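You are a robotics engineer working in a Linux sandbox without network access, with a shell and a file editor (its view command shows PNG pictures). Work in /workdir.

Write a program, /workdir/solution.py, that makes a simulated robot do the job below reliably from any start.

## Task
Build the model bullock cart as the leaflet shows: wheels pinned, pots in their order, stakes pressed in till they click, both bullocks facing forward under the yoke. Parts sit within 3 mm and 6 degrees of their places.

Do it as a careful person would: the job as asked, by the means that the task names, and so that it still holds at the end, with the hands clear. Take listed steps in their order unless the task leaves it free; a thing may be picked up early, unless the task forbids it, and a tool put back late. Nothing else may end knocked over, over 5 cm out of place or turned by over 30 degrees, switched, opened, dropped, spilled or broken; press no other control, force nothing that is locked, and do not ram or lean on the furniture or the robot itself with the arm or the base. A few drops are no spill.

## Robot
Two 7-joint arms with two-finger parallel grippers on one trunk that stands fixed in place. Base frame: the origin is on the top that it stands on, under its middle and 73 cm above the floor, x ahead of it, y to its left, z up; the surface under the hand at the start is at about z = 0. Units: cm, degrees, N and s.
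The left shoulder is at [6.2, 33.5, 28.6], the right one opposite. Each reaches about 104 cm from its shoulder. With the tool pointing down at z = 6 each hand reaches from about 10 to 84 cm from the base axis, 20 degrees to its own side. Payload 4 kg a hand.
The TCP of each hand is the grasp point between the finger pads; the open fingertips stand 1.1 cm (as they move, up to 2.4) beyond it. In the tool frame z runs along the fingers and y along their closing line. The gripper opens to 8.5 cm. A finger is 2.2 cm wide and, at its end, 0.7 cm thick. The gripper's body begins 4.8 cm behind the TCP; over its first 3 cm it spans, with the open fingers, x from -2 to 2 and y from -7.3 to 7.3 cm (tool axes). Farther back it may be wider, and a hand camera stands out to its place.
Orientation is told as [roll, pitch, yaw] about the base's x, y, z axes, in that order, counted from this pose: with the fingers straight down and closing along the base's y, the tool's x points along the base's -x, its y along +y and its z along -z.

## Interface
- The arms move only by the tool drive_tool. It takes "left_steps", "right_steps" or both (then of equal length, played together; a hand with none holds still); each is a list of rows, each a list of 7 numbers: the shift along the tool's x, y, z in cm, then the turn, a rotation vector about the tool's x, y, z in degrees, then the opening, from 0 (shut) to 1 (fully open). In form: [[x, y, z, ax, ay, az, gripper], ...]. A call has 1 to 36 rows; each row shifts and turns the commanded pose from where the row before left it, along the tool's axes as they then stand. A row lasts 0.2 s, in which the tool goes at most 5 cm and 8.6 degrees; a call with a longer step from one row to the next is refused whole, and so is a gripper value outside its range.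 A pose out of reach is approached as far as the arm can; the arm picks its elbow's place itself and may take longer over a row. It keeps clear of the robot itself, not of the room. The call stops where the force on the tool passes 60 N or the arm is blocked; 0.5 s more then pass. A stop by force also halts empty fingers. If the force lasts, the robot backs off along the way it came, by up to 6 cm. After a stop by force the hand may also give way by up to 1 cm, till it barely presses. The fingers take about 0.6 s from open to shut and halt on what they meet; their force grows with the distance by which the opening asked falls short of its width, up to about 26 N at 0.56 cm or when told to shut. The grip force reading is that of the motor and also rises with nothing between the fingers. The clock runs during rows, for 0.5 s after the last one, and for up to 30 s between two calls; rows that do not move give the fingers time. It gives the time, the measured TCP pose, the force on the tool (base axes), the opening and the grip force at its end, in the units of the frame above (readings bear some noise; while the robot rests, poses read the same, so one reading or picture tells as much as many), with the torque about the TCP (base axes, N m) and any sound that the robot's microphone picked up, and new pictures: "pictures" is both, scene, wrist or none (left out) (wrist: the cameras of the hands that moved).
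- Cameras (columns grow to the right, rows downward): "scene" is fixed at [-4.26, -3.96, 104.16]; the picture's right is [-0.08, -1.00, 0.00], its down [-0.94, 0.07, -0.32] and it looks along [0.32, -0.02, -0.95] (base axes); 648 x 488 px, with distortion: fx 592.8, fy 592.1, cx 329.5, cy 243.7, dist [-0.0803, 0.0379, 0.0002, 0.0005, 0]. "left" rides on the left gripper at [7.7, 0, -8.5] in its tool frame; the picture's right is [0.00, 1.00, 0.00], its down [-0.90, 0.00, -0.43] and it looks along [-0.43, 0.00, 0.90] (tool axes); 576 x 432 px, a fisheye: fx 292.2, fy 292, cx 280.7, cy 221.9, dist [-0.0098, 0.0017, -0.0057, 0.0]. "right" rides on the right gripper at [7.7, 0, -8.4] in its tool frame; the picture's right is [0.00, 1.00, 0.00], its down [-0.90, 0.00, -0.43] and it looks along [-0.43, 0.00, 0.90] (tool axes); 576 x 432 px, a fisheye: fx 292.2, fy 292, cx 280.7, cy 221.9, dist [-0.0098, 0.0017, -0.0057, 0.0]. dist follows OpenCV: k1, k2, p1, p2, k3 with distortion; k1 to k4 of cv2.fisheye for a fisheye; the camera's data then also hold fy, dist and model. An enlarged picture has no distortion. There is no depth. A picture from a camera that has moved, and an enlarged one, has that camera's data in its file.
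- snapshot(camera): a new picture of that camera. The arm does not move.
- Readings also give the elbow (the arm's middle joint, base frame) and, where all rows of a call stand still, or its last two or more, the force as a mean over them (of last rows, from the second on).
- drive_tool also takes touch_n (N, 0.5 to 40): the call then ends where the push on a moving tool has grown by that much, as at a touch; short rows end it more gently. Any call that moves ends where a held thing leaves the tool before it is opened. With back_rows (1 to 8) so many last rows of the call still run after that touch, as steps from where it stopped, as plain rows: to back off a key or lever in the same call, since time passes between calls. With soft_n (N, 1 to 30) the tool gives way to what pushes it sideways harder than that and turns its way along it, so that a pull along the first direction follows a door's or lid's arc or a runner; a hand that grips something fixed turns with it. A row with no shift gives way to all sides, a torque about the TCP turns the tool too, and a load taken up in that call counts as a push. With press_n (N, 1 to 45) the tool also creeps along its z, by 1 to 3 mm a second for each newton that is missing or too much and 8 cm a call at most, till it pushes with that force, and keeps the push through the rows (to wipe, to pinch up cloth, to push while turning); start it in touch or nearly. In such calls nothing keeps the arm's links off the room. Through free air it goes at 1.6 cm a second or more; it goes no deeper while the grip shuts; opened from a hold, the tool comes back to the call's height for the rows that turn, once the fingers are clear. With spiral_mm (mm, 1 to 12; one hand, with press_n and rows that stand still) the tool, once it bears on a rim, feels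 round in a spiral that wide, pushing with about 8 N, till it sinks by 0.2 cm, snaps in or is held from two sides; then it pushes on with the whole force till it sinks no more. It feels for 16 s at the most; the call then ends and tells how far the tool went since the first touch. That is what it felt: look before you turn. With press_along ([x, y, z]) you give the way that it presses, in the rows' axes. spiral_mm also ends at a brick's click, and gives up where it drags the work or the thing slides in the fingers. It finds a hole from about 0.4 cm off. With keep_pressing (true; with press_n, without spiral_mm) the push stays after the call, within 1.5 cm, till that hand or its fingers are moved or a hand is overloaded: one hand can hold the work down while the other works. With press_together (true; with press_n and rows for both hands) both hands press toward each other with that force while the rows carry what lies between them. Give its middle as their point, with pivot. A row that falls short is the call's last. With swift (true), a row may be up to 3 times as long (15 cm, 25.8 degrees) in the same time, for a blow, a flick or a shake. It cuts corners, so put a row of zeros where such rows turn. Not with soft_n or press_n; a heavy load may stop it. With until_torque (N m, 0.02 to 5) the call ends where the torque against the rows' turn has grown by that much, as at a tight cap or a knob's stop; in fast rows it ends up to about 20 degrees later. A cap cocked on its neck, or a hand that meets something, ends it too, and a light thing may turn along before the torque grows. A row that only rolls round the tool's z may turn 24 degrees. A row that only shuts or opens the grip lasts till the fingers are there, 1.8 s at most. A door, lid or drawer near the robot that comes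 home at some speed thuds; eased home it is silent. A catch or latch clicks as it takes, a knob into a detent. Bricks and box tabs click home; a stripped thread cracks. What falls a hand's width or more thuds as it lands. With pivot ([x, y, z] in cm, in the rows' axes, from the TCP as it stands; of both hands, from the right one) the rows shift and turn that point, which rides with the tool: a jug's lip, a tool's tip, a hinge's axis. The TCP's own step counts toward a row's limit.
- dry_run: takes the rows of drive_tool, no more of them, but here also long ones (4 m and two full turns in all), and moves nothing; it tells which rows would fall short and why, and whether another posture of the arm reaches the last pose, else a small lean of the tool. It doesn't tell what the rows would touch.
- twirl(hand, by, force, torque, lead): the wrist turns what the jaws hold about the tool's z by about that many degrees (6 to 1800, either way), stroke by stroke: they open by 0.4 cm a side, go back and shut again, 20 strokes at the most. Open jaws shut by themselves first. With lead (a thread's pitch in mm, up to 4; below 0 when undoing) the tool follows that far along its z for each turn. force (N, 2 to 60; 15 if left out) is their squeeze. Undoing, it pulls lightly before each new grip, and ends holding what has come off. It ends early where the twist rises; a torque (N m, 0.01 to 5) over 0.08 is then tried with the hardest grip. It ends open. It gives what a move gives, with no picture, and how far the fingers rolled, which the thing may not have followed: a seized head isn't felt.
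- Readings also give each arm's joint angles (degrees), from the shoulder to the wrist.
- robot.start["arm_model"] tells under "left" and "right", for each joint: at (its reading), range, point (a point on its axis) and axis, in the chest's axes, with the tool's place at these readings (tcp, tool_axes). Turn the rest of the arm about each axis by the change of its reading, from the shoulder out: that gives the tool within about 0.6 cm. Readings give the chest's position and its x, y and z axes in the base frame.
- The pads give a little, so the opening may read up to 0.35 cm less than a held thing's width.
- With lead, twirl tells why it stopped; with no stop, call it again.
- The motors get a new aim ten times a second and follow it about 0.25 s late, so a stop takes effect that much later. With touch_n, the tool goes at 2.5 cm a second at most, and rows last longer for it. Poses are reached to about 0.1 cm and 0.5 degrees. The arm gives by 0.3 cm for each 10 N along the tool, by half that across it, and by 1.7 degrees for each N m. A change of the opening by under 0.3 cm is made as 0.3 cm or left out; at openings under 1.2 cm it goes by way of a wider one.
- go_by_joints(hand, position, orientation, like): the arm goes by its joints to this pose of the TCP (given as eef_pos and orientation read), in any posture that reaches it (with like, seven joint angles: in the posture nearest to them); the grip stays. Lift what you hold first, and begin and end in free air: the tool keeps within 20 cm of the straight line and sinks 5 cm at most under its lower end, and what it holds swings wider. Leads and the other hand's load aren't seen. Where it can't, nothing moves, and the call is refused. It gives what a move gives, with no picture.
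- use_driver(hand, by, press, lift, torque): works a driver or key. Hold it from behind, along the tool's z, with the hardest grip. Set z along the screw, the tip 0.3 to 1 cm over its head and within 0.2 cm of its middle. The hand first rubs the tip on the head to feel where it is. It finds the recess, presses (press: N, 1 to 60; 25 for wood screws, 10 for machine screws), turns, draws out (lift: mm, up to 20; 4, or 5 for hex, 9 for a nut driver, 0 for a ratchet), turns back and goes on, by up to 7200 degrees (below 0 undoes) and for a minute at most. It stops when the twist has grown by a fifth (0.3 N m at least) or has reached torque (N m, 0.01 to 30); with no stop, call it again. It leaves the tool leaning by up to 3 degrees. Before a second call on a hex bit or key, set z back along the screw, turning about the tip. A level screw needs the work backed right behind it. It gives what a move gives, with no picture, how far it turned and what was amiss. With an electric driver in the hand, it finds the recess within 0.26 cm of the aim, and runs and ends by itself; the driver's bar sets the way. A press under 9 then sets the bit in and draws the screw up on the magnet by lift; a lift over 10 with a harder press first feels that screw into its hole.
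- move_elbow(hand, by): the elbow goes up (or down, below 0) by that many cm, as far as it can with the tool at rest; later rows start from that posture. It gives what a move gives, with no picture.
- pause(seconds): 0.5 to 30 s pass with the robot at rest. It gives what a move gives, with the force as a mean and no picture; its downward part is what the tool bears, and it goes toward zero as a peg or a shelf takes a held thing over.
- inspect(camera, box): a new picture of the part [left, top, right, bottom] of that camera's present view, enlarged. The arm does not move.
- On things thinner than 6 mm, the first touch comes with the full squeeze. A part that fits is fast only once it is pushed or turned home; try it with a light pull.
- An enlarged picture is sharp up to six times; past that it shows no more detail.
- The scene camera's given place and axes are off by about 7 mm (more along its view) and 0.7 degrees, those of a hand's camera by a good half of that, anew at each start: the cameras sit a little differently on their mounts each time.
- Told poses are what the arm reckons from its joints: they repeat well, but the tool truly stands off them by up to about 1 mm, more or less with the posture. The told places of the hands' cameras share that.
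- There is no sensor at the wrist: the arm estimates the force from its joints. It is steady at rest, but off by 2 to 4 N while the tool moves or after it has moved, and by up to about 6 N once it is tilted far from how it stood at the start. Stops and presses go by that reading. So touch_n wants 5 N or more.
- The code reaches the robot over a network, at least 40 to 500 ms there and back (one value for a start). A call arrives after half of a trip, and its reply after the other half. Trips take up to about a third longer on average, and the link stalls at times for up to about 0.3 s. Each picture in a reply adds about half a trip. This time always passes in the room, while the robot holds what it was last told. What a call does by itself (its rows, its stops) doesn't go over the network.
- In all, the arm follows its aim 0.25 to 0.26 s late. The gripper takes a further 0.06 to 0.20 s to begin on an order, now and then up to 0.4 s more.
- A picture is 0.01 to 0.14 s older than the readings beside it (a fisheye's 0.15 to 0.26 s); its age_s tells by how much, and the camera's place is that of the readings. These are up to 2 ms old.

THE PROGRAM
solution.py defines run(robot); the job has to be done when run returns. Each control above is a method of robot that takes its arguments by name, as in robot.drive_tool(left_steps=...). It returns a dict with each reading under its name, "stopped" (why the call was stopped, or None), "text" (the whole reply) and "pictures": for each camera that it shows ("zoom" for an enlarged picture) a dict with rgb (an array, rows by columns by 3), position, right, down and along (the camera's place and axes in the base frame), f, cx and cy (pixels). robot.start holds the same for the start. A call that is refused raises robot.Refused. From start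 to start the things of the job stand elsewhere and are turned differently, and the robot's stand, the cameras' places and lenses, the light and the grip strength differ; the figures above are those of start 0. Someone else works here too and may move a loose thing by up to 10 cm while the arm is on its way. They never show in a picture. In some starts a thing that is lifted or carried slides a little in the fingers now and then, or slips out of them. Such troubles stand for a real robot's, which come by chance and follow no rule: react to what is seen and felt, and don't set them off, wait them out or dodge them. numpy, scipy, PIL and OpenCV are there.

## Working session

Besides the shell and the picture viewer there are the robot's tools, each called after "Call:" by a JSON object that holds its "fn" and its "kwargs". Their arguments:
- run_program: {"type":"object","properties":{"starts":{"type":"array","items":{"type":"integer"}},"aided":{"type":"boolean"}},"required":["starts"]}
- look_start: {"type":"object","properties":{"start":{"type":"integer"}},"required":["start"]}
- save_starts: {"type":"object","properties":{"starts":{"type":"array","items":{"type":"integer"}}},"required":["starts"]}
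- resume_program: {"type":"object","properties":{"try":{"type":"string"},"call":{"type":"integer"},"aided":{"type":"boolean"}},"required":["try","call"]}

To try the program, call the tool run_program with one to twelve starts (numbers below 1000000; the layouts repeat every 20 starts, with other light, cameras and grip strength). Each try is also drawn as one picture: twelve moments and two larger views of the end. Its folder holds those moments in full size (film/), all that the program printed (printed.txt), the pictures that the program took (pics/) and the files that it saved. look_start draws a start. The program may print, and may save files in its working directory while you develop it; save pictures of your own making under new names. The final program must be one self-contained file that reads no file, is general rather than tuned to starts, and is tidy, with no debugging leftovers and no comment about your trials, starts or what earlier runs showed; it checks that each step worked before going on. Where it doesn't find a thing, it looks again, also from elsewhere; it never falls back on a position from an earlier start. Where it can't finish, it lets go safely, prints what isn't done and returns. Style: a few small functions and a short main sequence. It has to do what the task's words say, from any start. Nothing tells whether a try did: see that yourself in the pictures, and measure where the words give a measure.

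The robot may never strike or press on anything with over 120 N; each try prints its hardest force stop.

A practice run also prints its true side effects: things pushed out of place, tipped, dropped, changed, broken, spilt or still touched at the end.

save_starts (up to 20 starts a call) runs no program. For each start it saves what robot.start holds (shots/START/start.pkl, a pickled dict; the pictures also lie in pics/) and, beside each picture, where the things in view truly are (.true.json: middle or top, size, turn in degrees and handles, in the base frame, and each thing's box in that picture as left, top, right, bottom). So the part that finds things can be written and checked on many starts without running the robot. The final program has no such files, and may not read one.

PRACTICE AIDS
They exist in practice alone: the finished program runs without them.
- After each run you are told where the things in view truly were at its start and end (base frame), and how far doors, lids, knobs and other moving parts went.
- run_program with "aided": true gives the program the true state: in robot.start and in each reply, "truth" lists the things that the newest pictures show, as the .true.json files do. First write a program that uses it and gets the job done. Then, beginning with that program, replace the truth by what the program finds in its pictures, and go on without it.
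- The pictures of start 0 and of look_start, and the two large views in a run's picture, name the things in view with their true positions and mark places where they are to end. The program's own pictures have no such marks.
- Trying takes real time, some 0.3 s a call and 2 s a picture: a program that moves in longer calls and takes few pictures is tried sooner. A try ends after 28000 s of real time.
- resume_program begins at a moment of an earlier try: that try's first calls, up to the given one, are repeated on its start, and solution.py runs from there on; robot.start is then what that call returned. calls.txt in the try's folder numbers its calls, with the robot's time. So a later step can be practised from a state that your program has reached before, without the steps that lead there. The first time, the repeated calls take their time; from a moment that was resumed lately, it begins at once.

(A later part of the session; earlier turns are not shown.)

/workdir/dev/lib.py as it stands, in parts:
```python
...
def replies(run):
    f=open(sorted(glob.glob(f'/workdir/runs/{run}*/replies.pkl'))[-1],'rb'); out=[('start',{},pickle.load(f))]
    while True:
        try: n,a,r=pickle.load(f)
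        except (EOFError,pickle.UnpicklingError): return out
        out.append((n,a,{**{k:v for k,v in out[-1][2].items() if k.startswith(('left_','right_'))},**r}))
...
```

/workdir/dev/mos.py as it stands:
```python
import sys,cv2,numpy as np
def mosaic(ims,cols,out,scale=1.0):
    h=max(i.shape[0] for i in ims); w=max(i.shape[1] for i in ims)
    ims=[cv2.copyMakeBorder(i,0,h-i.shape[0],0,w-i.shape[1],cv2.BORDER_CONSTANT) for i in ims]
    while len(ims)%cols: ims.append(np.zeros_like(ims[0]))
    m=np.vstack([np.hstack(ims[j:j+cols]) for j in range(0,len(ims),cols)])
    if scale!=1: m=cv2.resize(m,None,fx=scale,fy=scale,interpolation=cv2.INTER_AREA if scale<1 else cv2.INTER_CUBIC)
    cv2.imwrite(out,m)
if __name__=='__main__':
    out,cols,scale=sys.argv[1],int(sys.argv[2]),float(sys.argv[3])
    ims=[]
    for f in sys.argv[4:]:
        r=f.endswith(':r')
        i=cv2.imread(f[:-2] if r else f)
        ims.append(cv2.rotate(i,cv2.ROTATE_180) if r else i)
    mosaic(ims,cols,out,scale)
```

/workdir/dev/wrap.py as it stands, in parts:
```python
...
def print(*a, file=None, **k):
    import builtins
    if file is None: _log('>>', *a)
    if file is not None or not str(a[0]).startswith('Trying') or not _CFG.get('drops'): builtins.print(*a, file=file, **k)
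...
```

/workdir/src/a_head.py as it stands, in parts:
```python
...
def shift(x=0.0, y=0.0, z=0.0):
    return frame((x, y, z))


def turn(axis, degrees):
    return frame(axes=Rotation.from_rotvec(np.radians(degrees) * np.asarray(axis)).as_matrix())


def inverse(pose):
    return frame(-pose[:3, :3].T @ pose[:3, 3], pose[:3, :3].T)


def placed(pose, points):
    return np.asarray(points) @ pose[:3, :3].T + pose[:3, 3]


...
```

```bash
cd /workdir; cat src/h_plan.py src/i_site.py
```

```text
# ---------------------------------------------------------------- planning

ROOM = [column(5, 0, top).at(shift(x, y)) for x, y, top in ((6.2, 33.5, 35), (6.2, -33.5, 35), (0, 0, 100))]
ROOM += box((-20, 120), (-99, 99), (-5, 0)).blocks
PLAY, RELEASE = 1.3, 0.8                                # how much wider than a thing the jaws open to take and to leave it
NOTHING = np.zeros((0, 3))


@dataclass(eq=False)
class Grip:
    """A way to hold a thing."""
    pose: np.ndarray                                    # of the tool, in the thing's frame
    width: float
    price: float = 0.0
    slant: bool = False                                 # whether the hand comes in along its fingers, not from above

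    def backed(self, tool, gap):
        return tool @ shift(z=-gap) if self.slant else shift(z=gap) @ tool

    def turned(self, twin):
        return replace(self, pose=twin @ self.pose)


@dataclass
class Way:
    """A hand and a grip for a task, with the price of using them."""
    price: float = np.inf
    hand: Hand = None
    grip: Grip = None


def cheapest(ways):
    return min(ways, key=lambda way: way.price, default=Way())


@lru_cache(None)
def hand_points(width):
    """Points all over the hand at this opening, and the room that each of them wants."""
    blocks = hand_blocks(np.eye(4), width)
    points = [block.corners for block in blocks]
    for block in blocks:
        for a, b in itertools.combinations(block.corners, 2):
            points.append(np.linspace(a, b, int(np.linalg.norm(b - a) / 0.3) + 2))
    points = np.vstack(points)
    behind = fingertip_z(width) - points[:, 2]
    cell = np.select([behind < 4, behind < 11], [0.45, 1.0], 2.5)[:, None]
    keep = np.unique(np.c_[np.floor(points / cell), cell], axis=0, return_index=True)[1]
    return points[keep], 0.08 + 0.06 * behind[keep]


def clearance(points, wants, blocks):
    """The least room that the points have to spare, up to 1 cm."""
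    gaps = cdist([block.middle for block in blocks], points) - [[block.radius] for block in blocks] - wants
    near = [(block, np.flatnonzero(row < 1)) for block, row in zip(blocks, gaps) if row.min() < 1]
    return min([1.0] + [(block.distance(points[which]) - wants[which]).min() for block, which in near])


def hand_clearance(tool, width, blocks):
    points, wants = hand_points(round(width, 1))
    return clearance(placed(tool, points), wants, blocks)


def strain(hand, tool):
    """A rough price of a tool pose: for its tilt, its reach, a camera facing the shoulder, and mishaps nearby."""
    outward = tool[:3, 3] - hand.arm.wrist_length * tool[:3, 2] - hand.arm.shoulder
    reach = np.linalg.norm(outward)
    twist = angle_between(tool[:3, 0] * [1, 1, 0], outward * [1, 1, 0])
    excess = np.array([(29 - reach) / 3, (reach - 55) / 20, (-tool[1, 3] * hand.sign - 12) / 15]).clip(0)
    mishaps = sum(alike(tool, pose, 2.5) for pose in hand.mishaps)
    return (angle_between(tool[:3, 2], -Z) / 35) ** 2 + (twist / 170) ** 4 + excess @ excess + mishaps


def stance(hand, tools, stations, blocks):
    """The price and the index of the best of these tool poses, or (inf, None).

    stations(tool) lists where the hand must be free: (pose, opening, points that its camera should see from there).
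    The arm must reach the first and the last."""
    best = (np.inf, None)
    for price, k in sorted((strain(hand, tool), k) for k, tool in enumerate(tools)):
        if price >= min(best[0], 9):
            break
        stops, spare = stations(tools[k]), 1.0
        for pose, width, _ in stops:
            spare = min(spare, hand_clearance(pose, width, blocks)) if spare > 0 else spare
        if spare > 0:
            price += 3 * max(0.2 - spare, 0) + 2.5 * sum(hidden(watched, (pose @ hand.mount)[:3, 3], blocks).mean()
                                                         for pose, _, watched in stops if len(watched))
            if price < best[0] and all(hand.arm.posture(stops[end][0]) is not None for end in (0, -1)):
                best = (price, k)
    return best


@lru_cache
def grips(kind, rescue=False):
    """The grips that suit a kind of thing, cheapest first."""
    found = []
    leans = range(-180, 180, 15) if rescue else range(-60, 61, 15)
    for (rank, (place, width)), side, lean, bite, aside in itertools.product(
            enumerate(kind.rescues if rescue else kind.pinches), (0,) if kind.round else (0, 180), leans,
            (1.0, 0.7, 0.45), (0,) if rescue else (0, -0.5, 0.5)):
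        pose = place @ turn(Z, side) @ turn(Y, lean) @ shift(aside, 0, bite - fingertip_z(width))
        price = 0.6 * (1 - bite + abs(aside)) + (0.2 * rank if rescue else 0.7 * rank + (lean / 60) ** 2)
        if hand_clearance(pose, width + RELEASE, kind.shape.blocks) > 0:
            found.append(Grip(pose, width, price, rescue))
    return sorted(found, key=lambda grip: grip.price)


def taking(hand, thing, grip, blocks, twins=None):
    """The best way to take a thing with this grip or one of its twins."""
    coat, twins = thing.coat[::3, :3], twins or thing.kind.twins

    def stations(tool):
        return [(tool, grip.width + PLAY, NOTHING), (tool, grip.width + RELEASE, NOTHING),
                (grip.backed(tool, 2), grip.width + PLAY, NOTHING), (grip.backed(tool, 5), grip.width + PLAY, coat)]

    price, k = stance(hand, [thing.pose @ twin @ grip.pose for twin in twins], stations,
                      blocks + thing.extra.at(thing.pose).blocks)
    return Way(price + grip.price, hand, grip.turned(twins[k or 0]))


def setting(hand, kind, home, grip, blocks):
    """The best way to bring a thing that is held with this grip to its home pose; the grip comes back as a twin."""
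    start, coat = shift(*home[:3, 2] * (kind.entry + 0.5)), placed(home, kind.coat[::3, :3])
    free = coat[~inside(coat, blocks)]

    def stations(tool):
        return [(tool, grip.width, NOTHING), (tool, grip.width + RELEASE, free),
                (shift(z=3) @ tool, grip.width + RELEASE, NOTHING), ((tool + start @ tool) / 2, grip.width, NOTHING),
                (shift(z=4) @ start @ tool, grip.width, NOTHING), (start @ tool, grip.width, placed(start, free))]

    price, k = stance(hand, [home @ twin @ grip.pose for twin in kind.twins], stations, blocks)
    return Way(price, hand, grip.turned(kind.twins[k or 0]))


def direct_way(hands, thing, home, blocks):
    """The cheapest way to bring a thing home in one grip."""
    best = Way()
    for grip, hand in itertools.product(grips(thing.kind), hands):
        if grip.price + 0.3 < best.price:
            way = taking(hand, thing, grip, blocks)
            if way.price < best.price:
                way.price += setting(hand, thing.kind, home, grip, blocks).price
                best = cheapest([best, way])
    return best


def apart(held, grip):
    """Whether one hand can come in with the grip while the other holds the thing, and that one then draw back."""
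    return 75 < angle_between(held.pose[:3, 2], grip.pose[:3, 2]) < 140 and all(
        hand_clearance(mover.pose @ shift(z=-gap), mover.width + play, hand_blocks(other.pose, other.width)) > 0.05
        for mover, other, play in ((grip, held, PLAY), (held, grip, RELEASE)) for gap in (0, 2.5))


def meetings(giver, held, grip):
    """Poses of a thing at which the hand that holds it and the one that takes it slant down from their own sides."""
    down, across = (unit(held.pose[:3, 2] + sign * grip.pose[:3, 2]) for sign in (1, -1))
    axes = np.array([giver.sign * X, -giver.sign * Y, -Z]).T @ np.array([np.cross(across, down), across, down])
    return [shift(x, 0, z) @ turn(Z, heading) @ frame(axes=axes)
            for z in (17, 22, 28) for x in (26, 32) for heading in (0, -20, 20)]


def handover(giver, taker, kind, held, home, blocks):
    """How the other hand can take a held thing over and bring it home: its way, and the thing's pose meanwhile."""
    best, place = Way(), None
    for grip in grips(kind):
        if grip.price >= best.price - 4:
            break
        twins = [twin for twin in kind.twins[::1 + 2 * kind.round] if apart(held, grip.turned(twin))]
        price = setting(taker, kind, home, grip, blocks).price if twins else np.inf
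        options = [(strain(giver, pose @ held.pose) + strain(taker, pose @ twin @ grip.pose) + pose[2, 3] / 30, pose, twin)
                   for twin in twins if price < np.inf for pose in meetings(giver, held, grip.turned(twin))]
        for _, pose, twin in sorted(options, key=lambda option: option[0])[:12]:
            tool = pose @ held.pose
            way = taking(taker, Thing(kind, pose), replace(grip, slant=True), blocks + hand_blocks(tool, held.width), [twin])
            way.price += price + stance(giver, [tool], lambda at: [(at @ shift(z=-gap), held.width + RELEASE, NOTHING)
                                                                   for gap in (0, 5)], blocks)[0]
            if way.price < best.price:
                best, place = way, pose
    return best, place


def rescue_way(hands, thing, home, blocks):
    """The cheapest way to lift a thing so that the other hand can take it over and bring it home."""
    kind, tried = thing.kind, []
    ways = [taking(hand, thing, grip, blocks) for grip in grips(kind, True) + grips(kind) for hand in hands]
    for way in sorted((way for way in ways if way.price < np.inf), key=lambda way: way.price):
        if not any(other.hand is way.hand and alike(other.grip.pose, way.grip.pose, 0.5) for other in tried):
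            tried.append(way)
            if handover(way.hand, hands[way.hand is hands[0]], kind, way.grip, home, blocks)[1] is not None:
                return way
    return Way()


def route(hand, goal, blocks, floor):
    """Poses from over the hand to over the goal: the joints turn evenly, and all stays clear and above the floor."""
    posture = hand.arm.posture(goal)
    if posture is None:
        raise Trouble(f"the {hand.side} hand cannot reach {goal[:3, 3].round(1)}")
    distance = np.linalg.norm(goal[:3, 3] - hand.pose[:3, 3])
    shares = np.linspace(0, 1, int(max(np.abs(posture - hand.angles).max() / 7, distance / 2.4)) + 2)
    path = [hand.arm.forward(hand.angles + (posture - hand.angles) * share)[0] for share in shares]
    first, last = step_between(path[0], hand.pose), step_between(path[-1], goal)
    path = [nudged(pose, first + (last - first) * share) for pose, share in zip(path, shares)]
    points = np.vstack([hand_points(round(width, 1))[0] for width in (hand.width, hand.span if hand.load else hand.opening)]
                       + [placed(hand.load.pose, hand.load.kind.shape.points[::5]) if hand.load else NOTHING])
    lifts = []
    for pose in path:
        cloud = placed(pose, points)
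        heights = max(floor - cloud[:, 2].min(), 0) + np.arange(0, 26, 1.0)
        lifts.append(next((lift for lift in heights if clearance(cloud + lift * Z, np.full(len(cloud), 1.2), blocks) > 0), None))
    if None in lifts:
        raise Trouble(f"the {hand.side} hand has no free way to {goal[:3, 3].round(1)}")
    return [shift(z=lift) @ pose for lift, pose in zip(maximum_filter(lifts, 5), path)]


# ---------------------------------------------------------------- the work place

ON_TABLE, SEATED = (0.4, 0.4, 0.03, 0.15, 0.15, 2), (0.1, 0.1, 0.05, 3, 3, 3)


def downward(x, y, z, heading=0.0):
    return shift(x, y, z) @ turn(Z, heading) @ FINGERS_DOWN


class Site:
    """The two hands, and what is known of the things around them."""

    def __init__(self, robot):
        readings = dict(robot.start)
        self.hands = [Hand(robot, side, readings) for side in ("left", "right")]
        self.busy = None                                # the hand that is out over the work
        self.cart = self.leaflet = None
        self.fixed, self.loose, self.built = list(ROOM), [], []
        self.unsure, self.lost_at = False, self.middle  # whether something has just gone wrong, and where

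    @property
    def middle(self):
        return placed(self.cart.pose, (8.5, 0, 0)) if self.cart else np.array([30.0, 0, 0])

    def blocks(self, *but):
        things = [thing for thing in (self.cart, self.leaflet, *self.loose) if thing and thing not in but]
        return self.fixed + [block for thing in things for block in thing.blocks]

    def other(self, hand):
        return self.hands[hand is self.hands[0]]

    def home(self, seat):
        return self.cart.pose @ seat.pose

    def model(self, seats):
        """The cart with the parts of these seats on it."""
        parts = (seat.kind.shape.plain(0.5 if seat.kind is STAKE else 0.2).at(seat.pose) for seat in seats)
        return replace(self.cart, extra=together(parts))

    def record(self, seats):
        self.built, self.cart = seats, self.model(seats)

    def hover(self, hand, goal):
        """Takes the hand to a safe height over the goal, with the other hand out of the way."""
        if self.busy not in (None, hand):
            self.park(self.busy)
        self.busy = hand
        path = route(hand, goal, self.blocks() + self.other(hand).blocks, 4 if hand.load else 10.5)
        hand.move(path[0])
        hand.move(*path[1:])

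    def go(self, hand, goal):
        self.hover(hand, goal)
        hand.move(goal)

    def park(self, hand):
        self.hover(hand, downward(28, self.middle[1] + 38 * hand.sign, 34, 180))
        self.busy = None

    def view_from(self, hands, tools, watched=NOTHING):
        """A picture from the best of these tool poses, in a list that is empty if no hand can get there."""
        options = [(*stance(hand, tools, lambda tool: [(tool, FULL_WIDTH, watched)], self.blocks()), hand) for hand in hands]
        _, k, hand = min(options, key=lambda option: option[0] + 0.7 * (option[2] is not self.busy))
        if k is None:
            return []
        hand.opening = hand.opening if hand.load else FULL_WIDTH
        self.go(hand, tools[k])
        return [hand.look()]

    def views_of(self, point, headings=(0, 120, 240), hands=None):
        """Pictures of a place from several sides."""
        return [view for heading in headings for view in self.view_from(hands or self.hands, [
            shift(*point) @ turn(Z, heading + aside) @ turn(Y, lean) @ downward(-3, 0, distance)
            for distance in (16, 23) for aside in (0, -30, 30) for lean in (0, -20, 20)], np.array([point]))]

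    def first_look(self):
        """Finds the cart and the leaflet from high above, and each camera's colour cast from the bare wood."""
        views = []
        for x, spread in ((38, 26), (30, 18), (42, 34)):
            for hand in self.hands:
                hand.move(shift(z=max(34 - hand.pose[2, 3], 0)) @ hand.pose)
                hand.swing(shift(x, spread * hand.sign - 8, 35) @ turn(Y, 14) @ FINGERS_DOWN)
                views.append(hand.look())
                hand.tint = views[-1].tint = np.median(views[-1].rgb[30:230, 130:450], axis=(0, 1))
            survey = Survey(views)
            found = survey.find(CART.rests(), 1, []) + survey.find(LEAFLET.rests(), 1, [])
            if len(found) == 2:
                self.cart, self.leaflet = found
                return
        raise Trouble("the cart and its leaflet are not both in sight")

    def calibrate(self, hand):
        """Finds how the camera sits on the hand, from the finger pads and three views of the cart."""
        x, y = self.cart.pose[:2, 3]
        views = [view for dx, dy, heading in ((-5, 0, 180), (0, 5, 90), (3, 0, 0))
                 for view in self.view_from([hand], [downward(x + dx, y + dy, z, heading) for z in (20, 26)])]
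        sights = [(view, CART.shape, hiders_for(view, [])) for view in views] + [(views[0], gripper_shape(hand.width), [])]

        def relate(x):
            mount, cart = nudged(hand.mount, x[:6]), nudged(self.cart.pose, x[6:12])
            tools = [nudged(view.tool, error) for view, error in zip(views, x[12:].reshape(-1, 6))]
            return [(tool @ mount, cart) for tool in tools] + [(mount, np.eye(4))]

        for count, reach in ((len(views), 0.8), (len(sights), 0.25)):
            leeway = [0.4] * 6 + [1, 1, 0.01, 0.1, 0.1, 3] + [0.045] * 6 * len(views)
            x, agreement = align(sights[:count], relate, leeway, reach)
            hand.mount, self.cart.pose = nudged(hand.mount, x[:6]), nudged(self.cart.pose, x[6:12])
        if agreement < 0.6:
            raise Trouble(f"the {hand.side} camera could not be calibrated")
        for view in views:
            view.pose = view.tool @ hand.mount
        return views

    def take_stock(self, views):
        """Finds the loose parts, their racks, and the trays on either side of the cart."""
        x, y, _ = self.middle
        for hand, (dx, dy) in itertools.product(self.hands[::-1], ((-5, 22), (3, 30), (-5, 38))):
            views += self.view_from([hand], [downward(x + dx, y + hand.sign * dy, 24, h) for h in range(0, 360, 45)])
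        survey = Survey(views)
        self.leaflet, = survey.find(LEAFLET.rests(), 1, []) or [self.leaflet]
        for kind, count in KIT.items():
            self.loose += survey.find(kind.rests()[:1], count, self.blocks())
        racks = [thing.extra.at(thing.pose).corners() for thing in self.loose if thing.extra.blocks]
        self.fixed += [Block(np.vstack([near for near in racks if np.abs(near.mean(0) - rack.mean(0)).max() < 5
                                        and abs(near.max(0)[2] - rack.max(0)[2]) < 0.2])) for rack in racks]
        for side in SIDES:
            points = [placed(thing.pose, thing.shape.corners()) for thing in self.loose if (thing.pose[1, 3] - y) * side > 0]
            if len(points) > 4:
                middle, size, heading = cv2.minAreaRect(np.float32(np.vstack(points)[:, :2]))
                guess = Thing(TRAY, shift(*middle) @ turn(Z, heading + 90 * (size[0] < size[1])))
                tray = fit(views, guess, self.blocks())[1]
                bound = box((-20, 120), (-5, 5), (0, 100)).at(shift(y=tray.pose[1, 3] + 29 * side))
                self.fixed += tray.blocks + bound.blocks

    def read_leaflet(self):
        """The order of the pots, from rear to front."""
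        for y, heading in ((-7, 0), (-7, 40), (7, 0), (0, -40)):
            for view in self.views_of(placed(self.leaflet.pose @ LEAFLET_SLOPE, (5, y, 0.2)), [heading]):
                if order := read_pot_order(view, self.leaflet):
                    return order
        raise Trouble("the order of the pots cannot be read from the leaflet")

    def check_cart(self, views, hiders=()):
        """Fits the cart to these views anew. Returns whether it was seen about where it stood."""
        x, y = self.cart.pose[:2, 3]
        heading = np.degrees(np.arctan2(self.cart.pose[1, 0], self.cart.pose[0, 0]))
        level = replace(self.cart, pose=shift(x, y) @ turn(Z, heading))
        mark, cart = fit(views, level, self.blocks(self.cart) + list(hiders), ON_TABLE, 0.3)
        self.cart = cart if mark > 0.45 else self.cart
        return mark > 0.45

    def find_cart(self, hands):
        """Looks at the cart from all sides, and searches for it if it has been moved. Returns the views."""
        views = []
        for x in (0, 15):
            views += self.views_of(placed(self.cart.pose, (x, 0, DECK_Z)), hands=hands)
        if not self.check_cart(views):
            self.cart, = Survey(views).find([replace(self.cart, pose=np.eye(4))], 1, []) or [self.cart]
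            if not self.check_cart(views):
                raise Trouble("the cart is not in sight")
        return views

    def review(self):
        """Looks the model over, and strikes from the record each part that is not seen in its place."""
        views = self.find_cart(self.hands)

        def in_place(seat):
            blocks = self.blocks(self.cart) + self.model([other for other in self.built if other is not seat]).blocks
            return fit(views, Thing(seat.kind, self.home(seat)), blocks, SEATED, 0.3)[0] > 0.05

        self.record([seat for seat in self.built if in_place(seat)])

    def seek(self, kind, near):
        """Searches for a stray part: around the place where it was last, then all over the table."""
        spots = [np.array([x, self.middle[1] + y]) for x in (19, 39) for y in range(-40, 41, 20)]
        for spot in [near[:2]] + sorted(spots, key=lambda spot: np.linalg.norm(spot - near[:2])):
            for _ in range(3):
                views = self.views_of((*spot, 3))
                found = Survey(views).find(kind.rests(), 1, self.blocks()) if len(views) > 1 else []
                if not found:
                    break
                spot, before = found[0].coat[:, :2].mean(0), spot
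                if np.linalg.norm(spot - before) < 5:
                    return found[0]
        raise Trouble(f"a {kind.name} is nowhere to be seen")
```

```bash
cd /workdir; cat src/j_work.py; cat dev/judge.py; cat dev/lib.py
```

```text
# ---------------------------------------------------------------- the work

UNMOVED, SLID, OFFERED = (0.1, 0.02, 0.004, 0.3, 0.1, 0.3), (0.3, 0.02, 0.3, 0.7, 6, 0.7), (0.15, 0.15, 0.15, 2, 2, 2)


@dataclass(eq=False)
class Seat:
    """A part's place, in the cart's frame."""
    kind: Kind
    pose: np.ndarray


def seats_for(pot_order):
    """All places, in the order of the leaflet's steps."""
    return ([Seat(WHEEL, shift(0, side * WHEEL_Y, AXLE_Z) @ turn(X, -90 * side)) for side in SIDES]
            + [Seat(PIN, shift(0, side * PIN_Y, AXLE_Z + 0.6)) for side in SIDES]
            + [Seat(POTS[paint], shift(x, 0, DECK_Z - 0.8)) for paint, x in zip(pot_order, WELL_XS)]
            + [Seat(STAKE, shift(x, side * STAKE_Y, DECK_Z)) for side in SIDES for x in STAKE_XS]
            + [Seat(RAIL, shift(0, side * STAKE_Y, DECK_Z + 3.3)) for side in SIDES]
            + [Seat(BULLOCK, shift(BULLOCK_X, side * BULLOCK_Y, BOARD_Z)) for side in SIDES]
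            + [Seat(YOKE, shift(YOKE_X, 0, POLE_Z) @ turn(Z, 90))])


def choose(site, seat):
    """Which part to take for a seat, and in what way. A stray part comes first, then the farthest one."""
    things = sorted((thing for thing in site.loose if thing.kind is seat.kind), key=lambda thing: -thing.pose[0, 3])
    if len(things) + sum(done.kind is seat.kind for done in site.built) < KIT[seat.kind]:
        things = [site.seek(seat.kind, site.lost_at)]
        site.loose += things
    best, chosen = Way(), None
    for planner, enough in ((direct_way, 1.2), (rescue_way, 3.5)):
        for thing in things:
            if best.price > enough:
                way = planner(site.hands, thing, site.home(seat), site.blocks(thing))
                if way.price < best.price:
                    best, chosen = way, thing
    if chosen is None:
        raise Trouble(f"there is no way to take the {seat.kind.name}")
    return chosen, best


def close_in(hand, goal, grip, name):
    """Brings the open jaws around a thing, feeling for anything in their way."""
    hand.move(grip.backed(goal, 2))
    if hand.move(goal, stride=0.5, touch_n=9):
        if np.linalg.norm(hand.pose[:3, 3] - goal[:3, 3]) > 0.4:
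            raise Trouble(f"the fingers met something beside the {name}")
        hand.move(grip.backed(hand.pose, 0.3))


def shut_on(hand, thing, grip):
    """Shuts the jaws, which draw the thing onto their middle, and notes where it then sits between them."""
    hand.open_to(0)
    if abs(hand.width - grip.width) > min(0.4, grip.width / 2):
        hand.open_to(grip.width + PLAY)
        raise Trouble(f"the jaws did not shut on the {thing.kind.name}")
    off_centre = step_between(inverse(grip.pose), inverse(hand.pose) @ thing.pose)
    hand.load, hand.span = Thing(thing.kind, nudged(inverse(grip.pose), off_centre * [1, 0, 1, 0, 1, 0])), grip.width


def grasp(hand, thing, grip, blocks, leeway):
    """From a little way off: looks at the thing, closes in, sees that it is still there and takes it."""
    mark, thing = fit([hand.look()], thing, blocks, leeway)
    if mark > 0.15:
        close_in(hand, thing.pose @ grip.pose, grip, thing.kind.name)
        mark, seen = fit([hand.look()], thing, blocks, leeway)
        if mark > 0.12 and np.linalg.norm(step_between(thing.pose, seen.pose)[:3]) < 0.5:
            return shut_on(hand, thing, grip)
    raise Trouble(f"the {thing.kind.name} is not where it was")


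def check_load(site, hand):
    """Fits the held thing to an enlarged picture: it may have slid or turned between the pads."""
    load, to_tool = hand.load, inverse(hand.pose)
    view = hand.look(placed(hand.held.pose, load.kind.shape.corners()))
    views = [View(view.picture, np.eye(4), hand.mount, view.width, view.tint)]
    blocks = [block.at(to_tool) for block in site.cart.blocks]
    mark, hand.load = fit(views, load, blocks, UNMOVED, 0.15)
    for slide in (0, 0.3, 0.6):
        guess = replace(load, pose=shift(*(-slide * view.tool[2, :3] * [1, 0, 1])) @ load.pose)
        better, slid = fit(views, guess, blocks, SLID, 0.3)
        if better > 1.15 * mark:
            mark, hand.load = better / 1.15, slid


def grip_of(hand):
    return Grip(inverse(hand.load.pose), hand.span)


def pass_over(site, giver, seat):
    """Hands the held part to the other hand, which takes it so that it can go into its seat. Returns that hand."""
    taker = site.other(giver)
    way, place = handover(giver, taker, seat.kind, grip_of(giver), site.home(seat), site.blocks())
    if place is None:
        raise Trouble(f"the {seat.kind.name} cannot be handed over")
    site.go(giver, place @ grip_of(giver).pose)
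    check_load(site, giver)
    site.busy, taker.opening = None, way.grip.width + PLAY
    site.go(taker, way.grip.backed(giver.held.pose @ way.grip.pose, 5))
    grasp(taker, giver.held, way.grip, hand_blocks(giver.pose, giver.width), OFFERED)
    giver.load, taker.origin = None, frame(giver.origin[:3, 3], taker.pose[:3, :3])
    giver.open_to(giver.span + RELEASE)
    giver.move(giver.pose @ shift(z=-6), stride=1.0)
    site.busy = giver
    site.park(giver)
    check_load(site, taker)
    return taker


def fetch(site, seat):
    """Picks up a part for the seat. Returns the hand that holds it, ready to go in."""
    thing, way = choose(site, seat)
    hand, grip = way.hand, way.grip
    hand.opening = grip.width + PLAY
    site.go(hand, grip.backed(thing.pose @ grip.pose, 5))
    site.loose.remove(thing)
    grasp(hand, thing, grip, site.blocks(), AT_REST)
    hand.origin = hand.pose
    hand.move(grip.backed(hand.pose, 4), stride=1.0)
    check_load(site, hand)
    if grip.slant or setting(hand, seat.kind, site.home(seat), grip_of(hand), site.blocks()).price == np.inf:
        return pass_over(site, hand, seat)
    return hand


def insert(site, hand, seat):
    """Carries the held part to its seat and slides it in; where it meets the rim, it tries a little aside."""
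    kind = seat.kind
    twin = setting(hand, kind, site.home(seat), grip_of(hand), site.blocks()).grip.pose @ hand.load.pose

    def tool(gap, aside=np.eye(4)):
        return site.home(seat) @ aside @ shift(z=gap) @ twin @ inverse(hand.load.pose)

    def gap():
        return (inverse(site.home(seat)) @ hand.held.pose @ inverse(twin))[2, 3]

    def see_cart():
        return site.check_cart([hand.look()], hand.held.blocks)

    def approach():
        site.hover(hand, shift(z=2) @ tool(kind.entry + 0.5))
        check_load(site, hand)
        if not see_cart():
            site.find_cart([hand])
            site.hover(hand, tool(kind.entry + 0.5))

    approach()
    for attempt in range(9):
        aside = turn(Z, 137 * attempt) @ shift(0.16 * (attempt > 2)) @ turn(Z, -137 * attempt)
        hand.move(tool(kind.entry + 0.5), stride=1.5)
        check_load(site, hand)
        if not see_cart():
            approach()
            hand.move(tool(kind.entry + 0.5), stride=1.5)
        hand.move(tool(kind.entry + 0.2, aside))
        hand.move(tool(kind.entry - 0.8 if kind is WHEEL else -0.1, aside), stride=0.25, touch_n=8)
        if kind is WHEEL:
            see_cart()
        if 0.15 < gap() < kind.entry - 0.4:
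            hand.move(tool(-0.1, aside), stride=0.25, touch_n=12)
        if gap() < 0.25:
            return
    hand.move(tool(kind.entry + 0.5), stride=1.5)
    raise Trouble(f"the {kind.name} does not go in")


def misfit(site, hand, seat):
    """The step from its seat to the part, by an enlarged picture."""
    site.check_cart([hand.look()], Thing(seat.kind, site.home(seat)).blocks)
    part = Thing(seat.kind, site.home(seat))
    mark, seen = fit([hand.look(placed(part.pose, seat.kind.shape.corners()))], part, site.blocks(), SEATED, 0.3)
    if mark < 0.1:
        raise Trouble(f"the {seat.kind.name} is not seen in its place")
    return step_between(part.pose, seen.pose)


def let_go(site, hand, seat):
    """Opens the jaws and returns whether the part sits right. A linchpin that leans is set upright anew."""
    hand.load = None
    for _ in range(10):
        hand.open_to(hand.span + RELEASE)
        error = misfit(site, hand, seat)
        across = hand.pose[:3, 1]
        if seat.kind is not PIN or abs(error[3:] @ hand.pose[:3, 0]) < 4.7:
            break
        middle = site.home(seat)[:3, 3] - 0.4 * error[:3]
        for _ in range(3):
            if abs((middle - hand.pose[:3, 3]) @ across) > 0.03:
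                hand.move(hand.pose @ shift(y=(middle - hand.pose[:3, 3]) @ across))
        hand.open_to(hand.span + 0.06)
    hand.move(shift(z=5) @ hand.pose, stride=1.5)
    return np.linalg.norm(error[:3]) < 0.3


def press_home(site, hand, seat):
    """Presses a stake down with a fingertip, in small steps that keep it over the stake, until it clicks."""
    top = site.home(seat) @ shift(z=4.6 + fingertip_z(0))
    tools = [top @ spin @ FINGERS_DOWN @ shift(y=0.25) for spin in SPINS]
    _, k = stance(hand, tools, lambda tool: [(shift(z=z) @ tool, 0, NOTHING) for z in (0, 3)], site.blocks())
    if k is None:
        return
    hand.open_to(0)
    site.go(hand, shift(z=0.6) @ tools[k])
    hand.move(shift(z=-0.3) @ tools[k], stride=0.25, touch_n=8)

    def bear(depth):
        hand.move(shift(z=hand.pose[2, 3] - tools[k][2, 3] - depth) @ tools[k])

    while "snap" not in hand.heard and hand.push < 48 and hand.pose[2, 3] > tools[k][2, 3] - 0.5:
        bear(0.2)
    while hand.push > 12:
        bear(-0.3)
    hand.move(shift(z=5) @ tools[k], stride=1.5)


def fill(site, seat):
    """Builds one part in, and takes it anew for as long as it does not sit right."""
    hand = fetch(site, seat)
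    hand.heard = ""
    for _ in range(3):
        insert(site, hand, seat)
        part, grip, goal = hand.held, grip_of(hand), hand.pose
        seated = let_go(site, hand, seat)
        if seat.kind is STAKE and seated and "snap" not in hand.heard:
            press_home(site, hand, seat)
        if "snap" in hand.heard if seat.kind is STAKE else seated:
            return site.record(site.built + [seat])
        hand.opening = grip.width + PLAY
        site.go(hand, shift(z=4) @ goal)
        close_in(hand, goal, grip, seat.kind.name)
        shut_on(hand, part, grip)
        hand.move(shift(*site.home(seat)[:3, 2] * (seat.kind.entry + 0.5)) @ hand.pose, stride=0.5)
    raise Trouble(f"the {seat.kind.name} does not sit right")


def free_hands(site):
    """Draws the hands back from the work, and puts what they hold down where it came from."""
    for hand in sorted(site.hands, key=lambda hand: hand.load is not None):
        if hand.load:
            site.go(hand, shift(z=4) @ hand.origin)
            hand.move(shift(z=-1) @ hand.origin, stride=0.5, touch_n=7)
            hand.load = None
            hand.open_to(hand.span + PLAY)
        if hand is site.busy:
            hand.move(hand.pose @ shift(z=-5), stride=1.5)
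            site.park(hand)


def build(site, seats):
    """Fills the seats in order. After a mishap it frees the hands, looks the model over and tries again."""
    mishaps = Counter()
    while seat := next((seat for seat in seats if seat not in site.built), None):
        try:
            if site.unsure:
                free_hands(site)
                site.review()
                site.unsure = False
                continue
            fill(site, seat)
            if len(site.built) == len(seats):
                site.review()
        except Trouble as trouble:
            print(f"Trying again: {trouble}.")
            mishaps[seat] += 1
            if mishaps[seat] > 5:
                raise
            if site.busy and not site.unsure:
                site.busy.mishaps.append(site.busy.pose)
                site.lost_at = site.busy.pose[:3, 3]
            site.unsure = True


def run(robot):
    site, seats = Site(robot), []
    try:
        site.first_look()
        site.take_stock([view for hand in site.hands for view in site.calibrate(hand)])
        seats = seats_for(site.read_leaflet())
        build(site, seats)
    except Trouble as trouble:
        left = ", ".join(seat.kind.name for seat in seats if seat not in site.built) or "all parts"
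        print(f"Not finished: {trouble}. Not built in: {left}.")
    try:
        free_hands(site)
    except Trouble as trouble:
        print(f"The hands could not be cleared: {trouble}.")
# end state of aided runs against the truth, and the troubles on the way
exec(open('/workdir/dev/lib.py').read())
import re
NAME={'wheel':'cart wheel','linchpin':'brass linchpin','stake':'yellow stake','rail':'side rail','yoke':'red yoke','bullock':'toy bullock'}
MID={'wheel':(0,0,0),'linchpin':(0,0,-.15),'stake':(0,0,1.95),'rail':(0,0,.5),'yoke':(0,0,.5),'bullock':(1.93,0,4.53)}
for pat in [a for a in sys.argv[1:] if a[0]!='-']:
  for d in sorted(glob.glob(f'/workdir/runs/{pat}*'),key=lambda d:(d[:17],len(d),d)):
    log=open(d+'/log.txt').read().splitlines(); f=open(d+'/replies.pkl','rb'); R=[pickle.load(f)]
    while True:
        try: R.append(pickle.load(f)[2])
        except Exception: break
    out=[]; T=[t for r in R[-45:] for t in r.get('truth') or []]
    if T and 'Not finished' not in ' '.join(log[-300:]):
        c=[t for t in T if t['name']=='cart body'][-1]; C=shift(*c['centre'][:2],0)@turn(Z,c['yaw'])@shift(-8.5); worst=(0,'')
        for i,s in enumerate(seats_for(('orange','purple','teal'))):
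            h=placed(C@s.pose,MID.get(s.kind.name,(0,0,2.5))); ts=[t for t in T if t['name']==NAME.get(s.kind.name,s.kind.name) and np.linalg.norm(h-t['centre'])<1.5]
            if not ts:
                if s.kind is not STAKE: out.append(f'{s.kind.name}{i}?')
                continue
            e=placed(inverse(C),ts[-1]['centre'])-placed(inverse(C),h); tilt=ts[-1].get('tilt',0); worst=max(worst,(np.linalg.norm(e),s.kind.name))
            if np.linalg.norm(e)>0.28 or tilt>3 or s.kind is PIN: out.append(f'{s.kind.name[:5]}{i}:{np.linalg.norm(e):.2f}/{tilt}')
        out.append('worst %.2f %s'%worst)
    print(d.split('/')[-1],len(R),'calls','%.0fs'%R[-1].get('clock',0),*out)
    if '-q' not in sys.argv:
      for l in log:
        if l.startswith(('!!','>> Not','>> The')) or re.match(r'\S*(Error|Trouble|_Stop)',l): print('    ',l[:170])
import sys,glob,pickle,time,json
sys.path.insert(0,'/workdir'); sys.path.insert(0,'/workdir/dev')
src=''.join(open(f).read() for f in sorted(glob.glob('/workdir/src/[a-z]_*.py')))
exec(compile(src,'src','exec'))
from mos import mosaic
np.set_printoptions(precision=2,suppress=True,linewidth=170)
def bgr(v): return cv2.cvtColor(np.clip(v.rgb,0,255).astype(np.uint8),cv2.COLOR_RGB2BGR)
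def rot(i): return cv2.rotate(i,cv2.ROTATE_180)
def survey_log(n):
    f=sorted(glob.glob(f'/workdir/runs/00[789]_start{n}/log.pkl'))[-1]
    return pickle.load(open(f,'rb'))
def view_of(e,mount=MOUNT): return View(e['pic'],e['tool'],mount,e['width'])
def draw(v,shape,pose,im=None,k=2,col=(0,255,0),hiders=()):
    if im is None: im=cv2.resize(bgr(v),None,fx=k,fy=k,interpolation=cv2.INTER_CUBIC)
    o=Outline(v,shape,pose,hiders)
    for p in o.pixels: cv2.circle(im,tuple(np.round(((p+0.5)*k-0.5)*8).astype(int)),6,col,-1,cv2.LINE_AA,3)
    return im
SH=dict(cart=cart_shape(),wheel=wheel_shape(),pin=pin_shape(),stake=stake_shape(),rail=bar_shape(14.4,(-6,0,6),'blue'),yoke=bar_shape(11.6,(0,),'red'),bullock=bullock_shape(),**{c+' pot':pot_shape(c) for c in('orange','purple','teal')})
def truth_parts(truth):
    out=[];seen=set()
    for t in truth:
        key=(t['name'],tuple(np.round(t['centre'],0)))
        if key in seen: continue
        seen.add(key)
        n=t['name']; P=shift(*t['centre'])@turn(Z,t['yaw'])
        if n=='cart body': out.append(('cart',shift(*t['centre'][:2],0.04)@turn(Z,t['yaw'])@shift(-8.5)))
        elif n=='cart wheel': out.append(('wheel',P@turn(X,90)))
        elif n=='brass linchpin': out.append(('pin',P@shift(z=0.2)))
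        elif n=='side rail': out.append(('rail',P@shift(z=-0.5)))
        elif n=='red yoke': out.append(('yoke',P@turn(Z,90)@shift(z=-0.5)))
        elif n=='toy bullock': out.append(('bullock',P@shift(-1.9,0,-4.5)))
        elif n.endswith('pot'): out.append((n,P@shift(z=-2.5)))
        elif n=='yellow stake': out.append(('stake',P@shift(z=-2.0)))
    st=sorted([p for k,p in out if k=='stake'],key=lambda p:p[0,3])
    if len(st)==3:
        d=unit(st[2][:3,3]-st[0][:3,3])*4.4
        out+=[('stake',shift(*(d*k))@st[2]) for k in(1,2,3)]
    return out
def mounts():
    return pickle.load(open('/workdir/dev/mounts.pkl','rb'))

KIND={'cart':CART,'wheel':WHEEL,'pin':PIN,'stake':STAKE,'rail':RAIL,'yoke':YOKE,'bullock':BULLOCK,**{c+' pot':POTS[c] for c in POTS}}
def views_of(n,tags,nominal=False):
    L=survey_log(n); M=mounts(); out=[]
    for t in tags:
        s=L[t]['side']; o=L['overL' if s=='left' else 'overR']
        tint=np.median(np.float32(o['pic']['rgb'][30:230,130:450]).reshape(-1,3),0)
        out.append(View(L[t]['pic'],L[t]['tool'],MOUNT if nominal else M[n,s],L[t]['width'],tint))
    return out
def err(kind,P,T):
    e=[step_between(T@s,P) for s in kind.twins]
    e=min(e,key=lambda e:np.linalg.norm(e[3:])+10*np.linalg.norm(e[:3]))
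    if len(kind.twins)>=24: e[3:]-=T[:3,2]*(e[3:]@T[:3,2])
    return e
def old_view(r,tag):
    L=pickle.load(open(f'/workdir/runs/{r}_start0/log.pkl','rb')); e=[e for e in L if e['tag']==tag][0]; s=e['hand']
    rd=e['read']; tool=frame(rd[s+'_eef_pos'],Rotation.from_euler('xyz',rd[s+'_orientation'],degrees=True).as_matrix())@FINGERS_DOWN
    o=survey_log(0)['overL' if s=='left' else 'overR']
    return View(e['pic'],tool,mounts()[0,s],rd[s+'_width'],np.median(np.float32(o['pic']['rgb'][30:230,130:450]).reshape(-1,3),0))
def replies(run):
    f=open(sorted(glob.glob(f'/workdir/runs/{run}*/replies.pkl'))[-1],'rb'); out=[('start',{},pickle.load(f))]
    while True:
        try: n,a,r=pickle.load(f)
        except (EOFError,pickle.UnpicklingError): return out
        out.append((n,a,{**{k:v for k,v in out[-1][2].items() if k.startswith(('left_','right_'))},**r}))
def tool_of(r,s): return frame(r[s+'_eef_pos'],Rotation.from_euler('xyz',r[s+'_orientation'],degrees=True).as_matrix())@FINGERS_DOWN
def fits(run):
    f=open(sorted(glob.glob(f'/workdir/runs/{run}*/fits.pkl'))[-1],'rb'); out=[]
    while True:
        try: out.append(pickle.load(f))
        except (EOFError,pickle.UnpicklingError): return out
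BYNAME={k.name:k for k in [CART,LEAFLET,*KIT]}
def fit_views(R,F):
    return [View(list(R[i][2]['pictures'].values())[0],tool,inverse(tool)@pose,w,tint) for i,tool,pose,w,tint in F['views']]
def fit_blocks(F): return [Block(c) for c in F['blocks']]
def fit_thing(F,key='before'): return Thing(BYNAME[F['kind']],F[key],Shape(blocks=[Block(c) for c in F['extra']]))
```

```bash
cd /workdir; python3 dev/judge.py 016; tail -12 runs/016_start6/log.txt; ls runs/016_start6; cat runs/016_start6/printed.txt | tail -40
```

```text
016_start2 640 calls 0s wheel1:0.10/16 linch2:0.15/7 linch3:0.15/4 worst 0.20 orange pot
     !! trouble 14 the rail slipped from the right hand's grip call 465 ['fetch', 'move', 'follow', 'order']
016_start3 579 calls 0s linch2:0.11/6 linch3:0.18/8 worst 0.21 rail
016_start4 536 calls 0s
     !! trouble 11 the right hand has no free way to [29.1 21.4 10.4] call 377 ['fetch', 'go', '_hover', 'hover']
     !! trouble 11 the right hand has no free way to [29.1 21.4 10.4] call 408 ['fetch', 'go', '_hover', 'hover']
     !! trouble 11 the right hand has no free way to [29.1 21.4 10.4] call 438 ['fetch', 'go', '_hover', 'hover']
     !! trouble 11 the right hand has no free way to [29.1 21.4 10.4] call 469 ['fetch', 'go', '_hover', 'hover']
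     !! trouble 11 the right hand has no free way to [29.1 21.4 10.4] call 500 ['fetch', 'go', '_hover', 'hover']
     !! trouble 11 the right hand has no free way to [29.1 21.4 10.4] call 531 ['fetch', 'go', '_hover', 'hover']
     >> Not finished: the right hand has no free way to [29.1 21.4 10.4]. Not built in: stake, stake, rail, rail, bullock, bullock, yoke.
016_start5 613 calls 0s wheel1:0.05/14 linch2:0.12/7 linch3:0.10/8 worst 0.17 yoke
     !! trouble 16 the left hand has no free way to [ 21.7 -28.7  12.8] call 506 ['fetch', 'go', '_hover', 'hover']
016_start6 580 calls 0s linch2:0.05/5 linch3:0.12/7 worst 0.18 wheel
016_start7 555 calls 0s
     !! trouble 12 the right hand has no free way to [23.8 22.8 10.4] call 397 ['fetch', 'go', '_hover', 'hover']
     !! trouble 12 the right hand has no free way to [23.8 22.8 10.4] call 427 ['fetch', 'go', '_hover', 'hover']
     !! trouble 12 the right hand has no free way to [23.8 22.8 10.4] call 458 ['fetch', 'go', '_hover', 'hover']
     !! trouble 12 the right hand has no free way to [23.8 22.8 10.4] call 489 ['fetch', 'go', '_hover', 'hover']
     !! trouble 12 the right hand has no free way to [23.8 22.8 10.4] call 520 ['fetch', 'go', '_hover', 'hover']
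     !! trouble 12 the right hand has no free way to [23.8 22.8 10.4] call 550 ['fetch', 'go', '_hover', 'hover']
     >> Not finished: the right hand has no free way to [23.8 22.8 10.4]. Not built in: stake, rail, rail, bullock, bullock, yoke.
  fit stake mark 0.16 at [39.86  4.99  8.38] step [-0.01  0.07 -0.04  1.11  0.57  0.  ]
  fit stake mark 0.19 at [40.2  -0.98  8.39] step [ 0.06  0.09 -0.02  1.13 -0.46  0.  ]
  fit rail mark 0.66 at [33.46  4.54 11.68] step [-0.   -0.09 -0.01 -0.13  1.47  0.1 ]
  fit rail mark 0.76 at [39.81  4.91 11.67] step [-0.05 -0.02 -0.05 -0.23  0.73  0.07]
  fit bullock mark 0.37 at [33.47 -9.41  1.48] step [-0.07  0.06  0.09 -0.39  0.91  0.01]
  fit bullock mark 0.37 at [41.21 -9.14  1.49] step [ 0.08 -0.01  0.07 -0.93 -1.21  0.17]
  fit yoke mark 0.55 at [ 37.46 -13.46   8.1 ] step [-0.04  0.04  0.09 -2.67  0.21 -0.57]
== free call 575
   #576 r 4r  [39.89 -8.68 29.46] [   0.     0.1 -150.3] F [ 1.   1.4 -0.7] w 8.51 
   #577 r 1r  [39.89 -8.68 29.42] [   0.     0.  -150.3] F [ 0.8  1.3 -0.8] w 8.51 
   #578 r 16r  [ 28.   -41.75  34.01] [  -0.3    0.2 -179.7] F [ 0.3 -0.4  0.3] w 8.51 
   #579 snapshot scene 
calls.txt
film
film.png
fits.pkl
log.txt
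pics
printed.txt
replies.pkl
solution.py
states.pkl
```

```bash
cd /workdir; cat > dev/pins.py <<'EOF'
# pin state over time (truth), relative to the cart
exec(open('/workdir/dev/lib.py').read())
for run in sys.argv[1:]:
    R=replies(run); last={}
    print(run)
    C=None
    for i,(n,a,r) in enumerate(R):
        T=r.get('truth') or []
        for t in T:
            if t['name']=='cart body': C=shift(*t['centre'][:2],0)@turn(Z,t['yaw'])@shift(-8.5)
        for t in T:
            if t['name']=='brass linchpin' and C is not None:
                p=placed(inverse(C),t['centre'])
                if abs(p[0])<1 and abs(abs(p[1])-7.65)<1 and p[2]<7.5:
                    k=int(p[1]>0); v=(t.get('tilt'),t['yaw'])
                    if last.get(k)!=v: print('  ',i,n,a.get('camera'),'pin',k,p,{q:t[q] for q in t if q not in('name','centre','box','size')})
                    last[k]=v
EOF
python3 dev/pins.py 016_start2 016_start3 016_start5 016_start6
```

```text
016_start2
   135 drive_tool None pin 0 [-0.11 -7.56  6.8 ] {'yaw': 17.0, 'tilt': 0, 'foot_top_z': [5.4, 8.2]}
   136 drive_tool None pin 0 [-0.11 -7.56  6.7 ] {'yaw': 17.0, 'tilt': 7, 'foot_top_z': [5.3, 8.2]}
   158 drive_tool None pin 1 [0.09 7.65 6.8 ] {'yaw': -174.0, 'tilt': 0, 'foot_top_z': [5.4, 8.2]}
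   159 drive_tool None pin 1 [0.09 7.75 6.8 ] {'yaw': -174.0, 'tilt': 4, 'foot_top_z': [5.3, 8.2]}
016_start3
   133 drive_tool None pin 0 [ 0.06 -7.72  6.8 ] {'yaw': 57.0, 'tilt': 0, 'foot_top_z': [5.3, 8.2]}
   134 drive_tool None pin 0 [ 0.06 -7.72  6.8 ] {'yaw': 57.0, 'tilt': 6, 'foot_top_z': [5.3, 8.2]}
   156 drive_tool None pin 1 [-0.14  7.54  6.8 ] {'yaw': -19.0, 'tilt': 0, 'foot_top_z': [5.4, 8.2]}
   158 drive_tool None pin 1 [-0.14  7.54  6.7 ] {'yaw': -19.0, 'tilt': 8, 'foot_top_z': [5.3, 8.2]}
016_start5
   133 drive_tool None pin 0 [ 0.1  -7.61  6.8 ] {'yaw': -132.0, 'tilt': 0, 'foot_top_z': [5.3, 8.2]}
   134 drive_tool None pin 0 [ 0.1  -7.61  6.7 ] {'yaw': -132.0, 'tilt': 7, 'foot_top_z': [5.3, 8.2]}
   156 drive_tool None pin 1 [-0.08  7.68  6.8 ] {'yaw': -26.0, 'tilt': 0, 'foot_top_z': [5.3, 8.2]}
   157 drive_tool None pin 1 [-0.08  7.68  6.7 ] {'yaw': -26.0, 'tilt': 7, 'foot_top_z': [5.3, 8.2]}
   267 drive_tool None pin 1 [-0.08  7.68  6.7 ] {'yaw': -26.0, 'tilt': 8, 'foot_top_z': [5.3, 8.2]}
016_start6
   133 drive_tool None pin 0 [-0.01 -7.66  6.8 ] {'yaw': -44.0, 'tilt': 0, 'foot_top_z': [5.4, 8.2]}
   134 drive_tool None pin 0 [-0.01 -7.66  6.8 ] {'yaw': -44.0, 'tilt': 5, 'foot_top_z': [5.3, 8.2]}
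   156 drive_tool None pin 1 [-0.01  7.76  6.8 ] {'yaw': 1.0, 'tilt': 0, 'foot_top_z': [5.4, 8.2]}
   157 drive_tool None pin 1 [-0.01  7.76  6.7 ] {'yaw': 1.0, 'tilt': 7, 'foot_top_z': [5.3, 8.2]}
```

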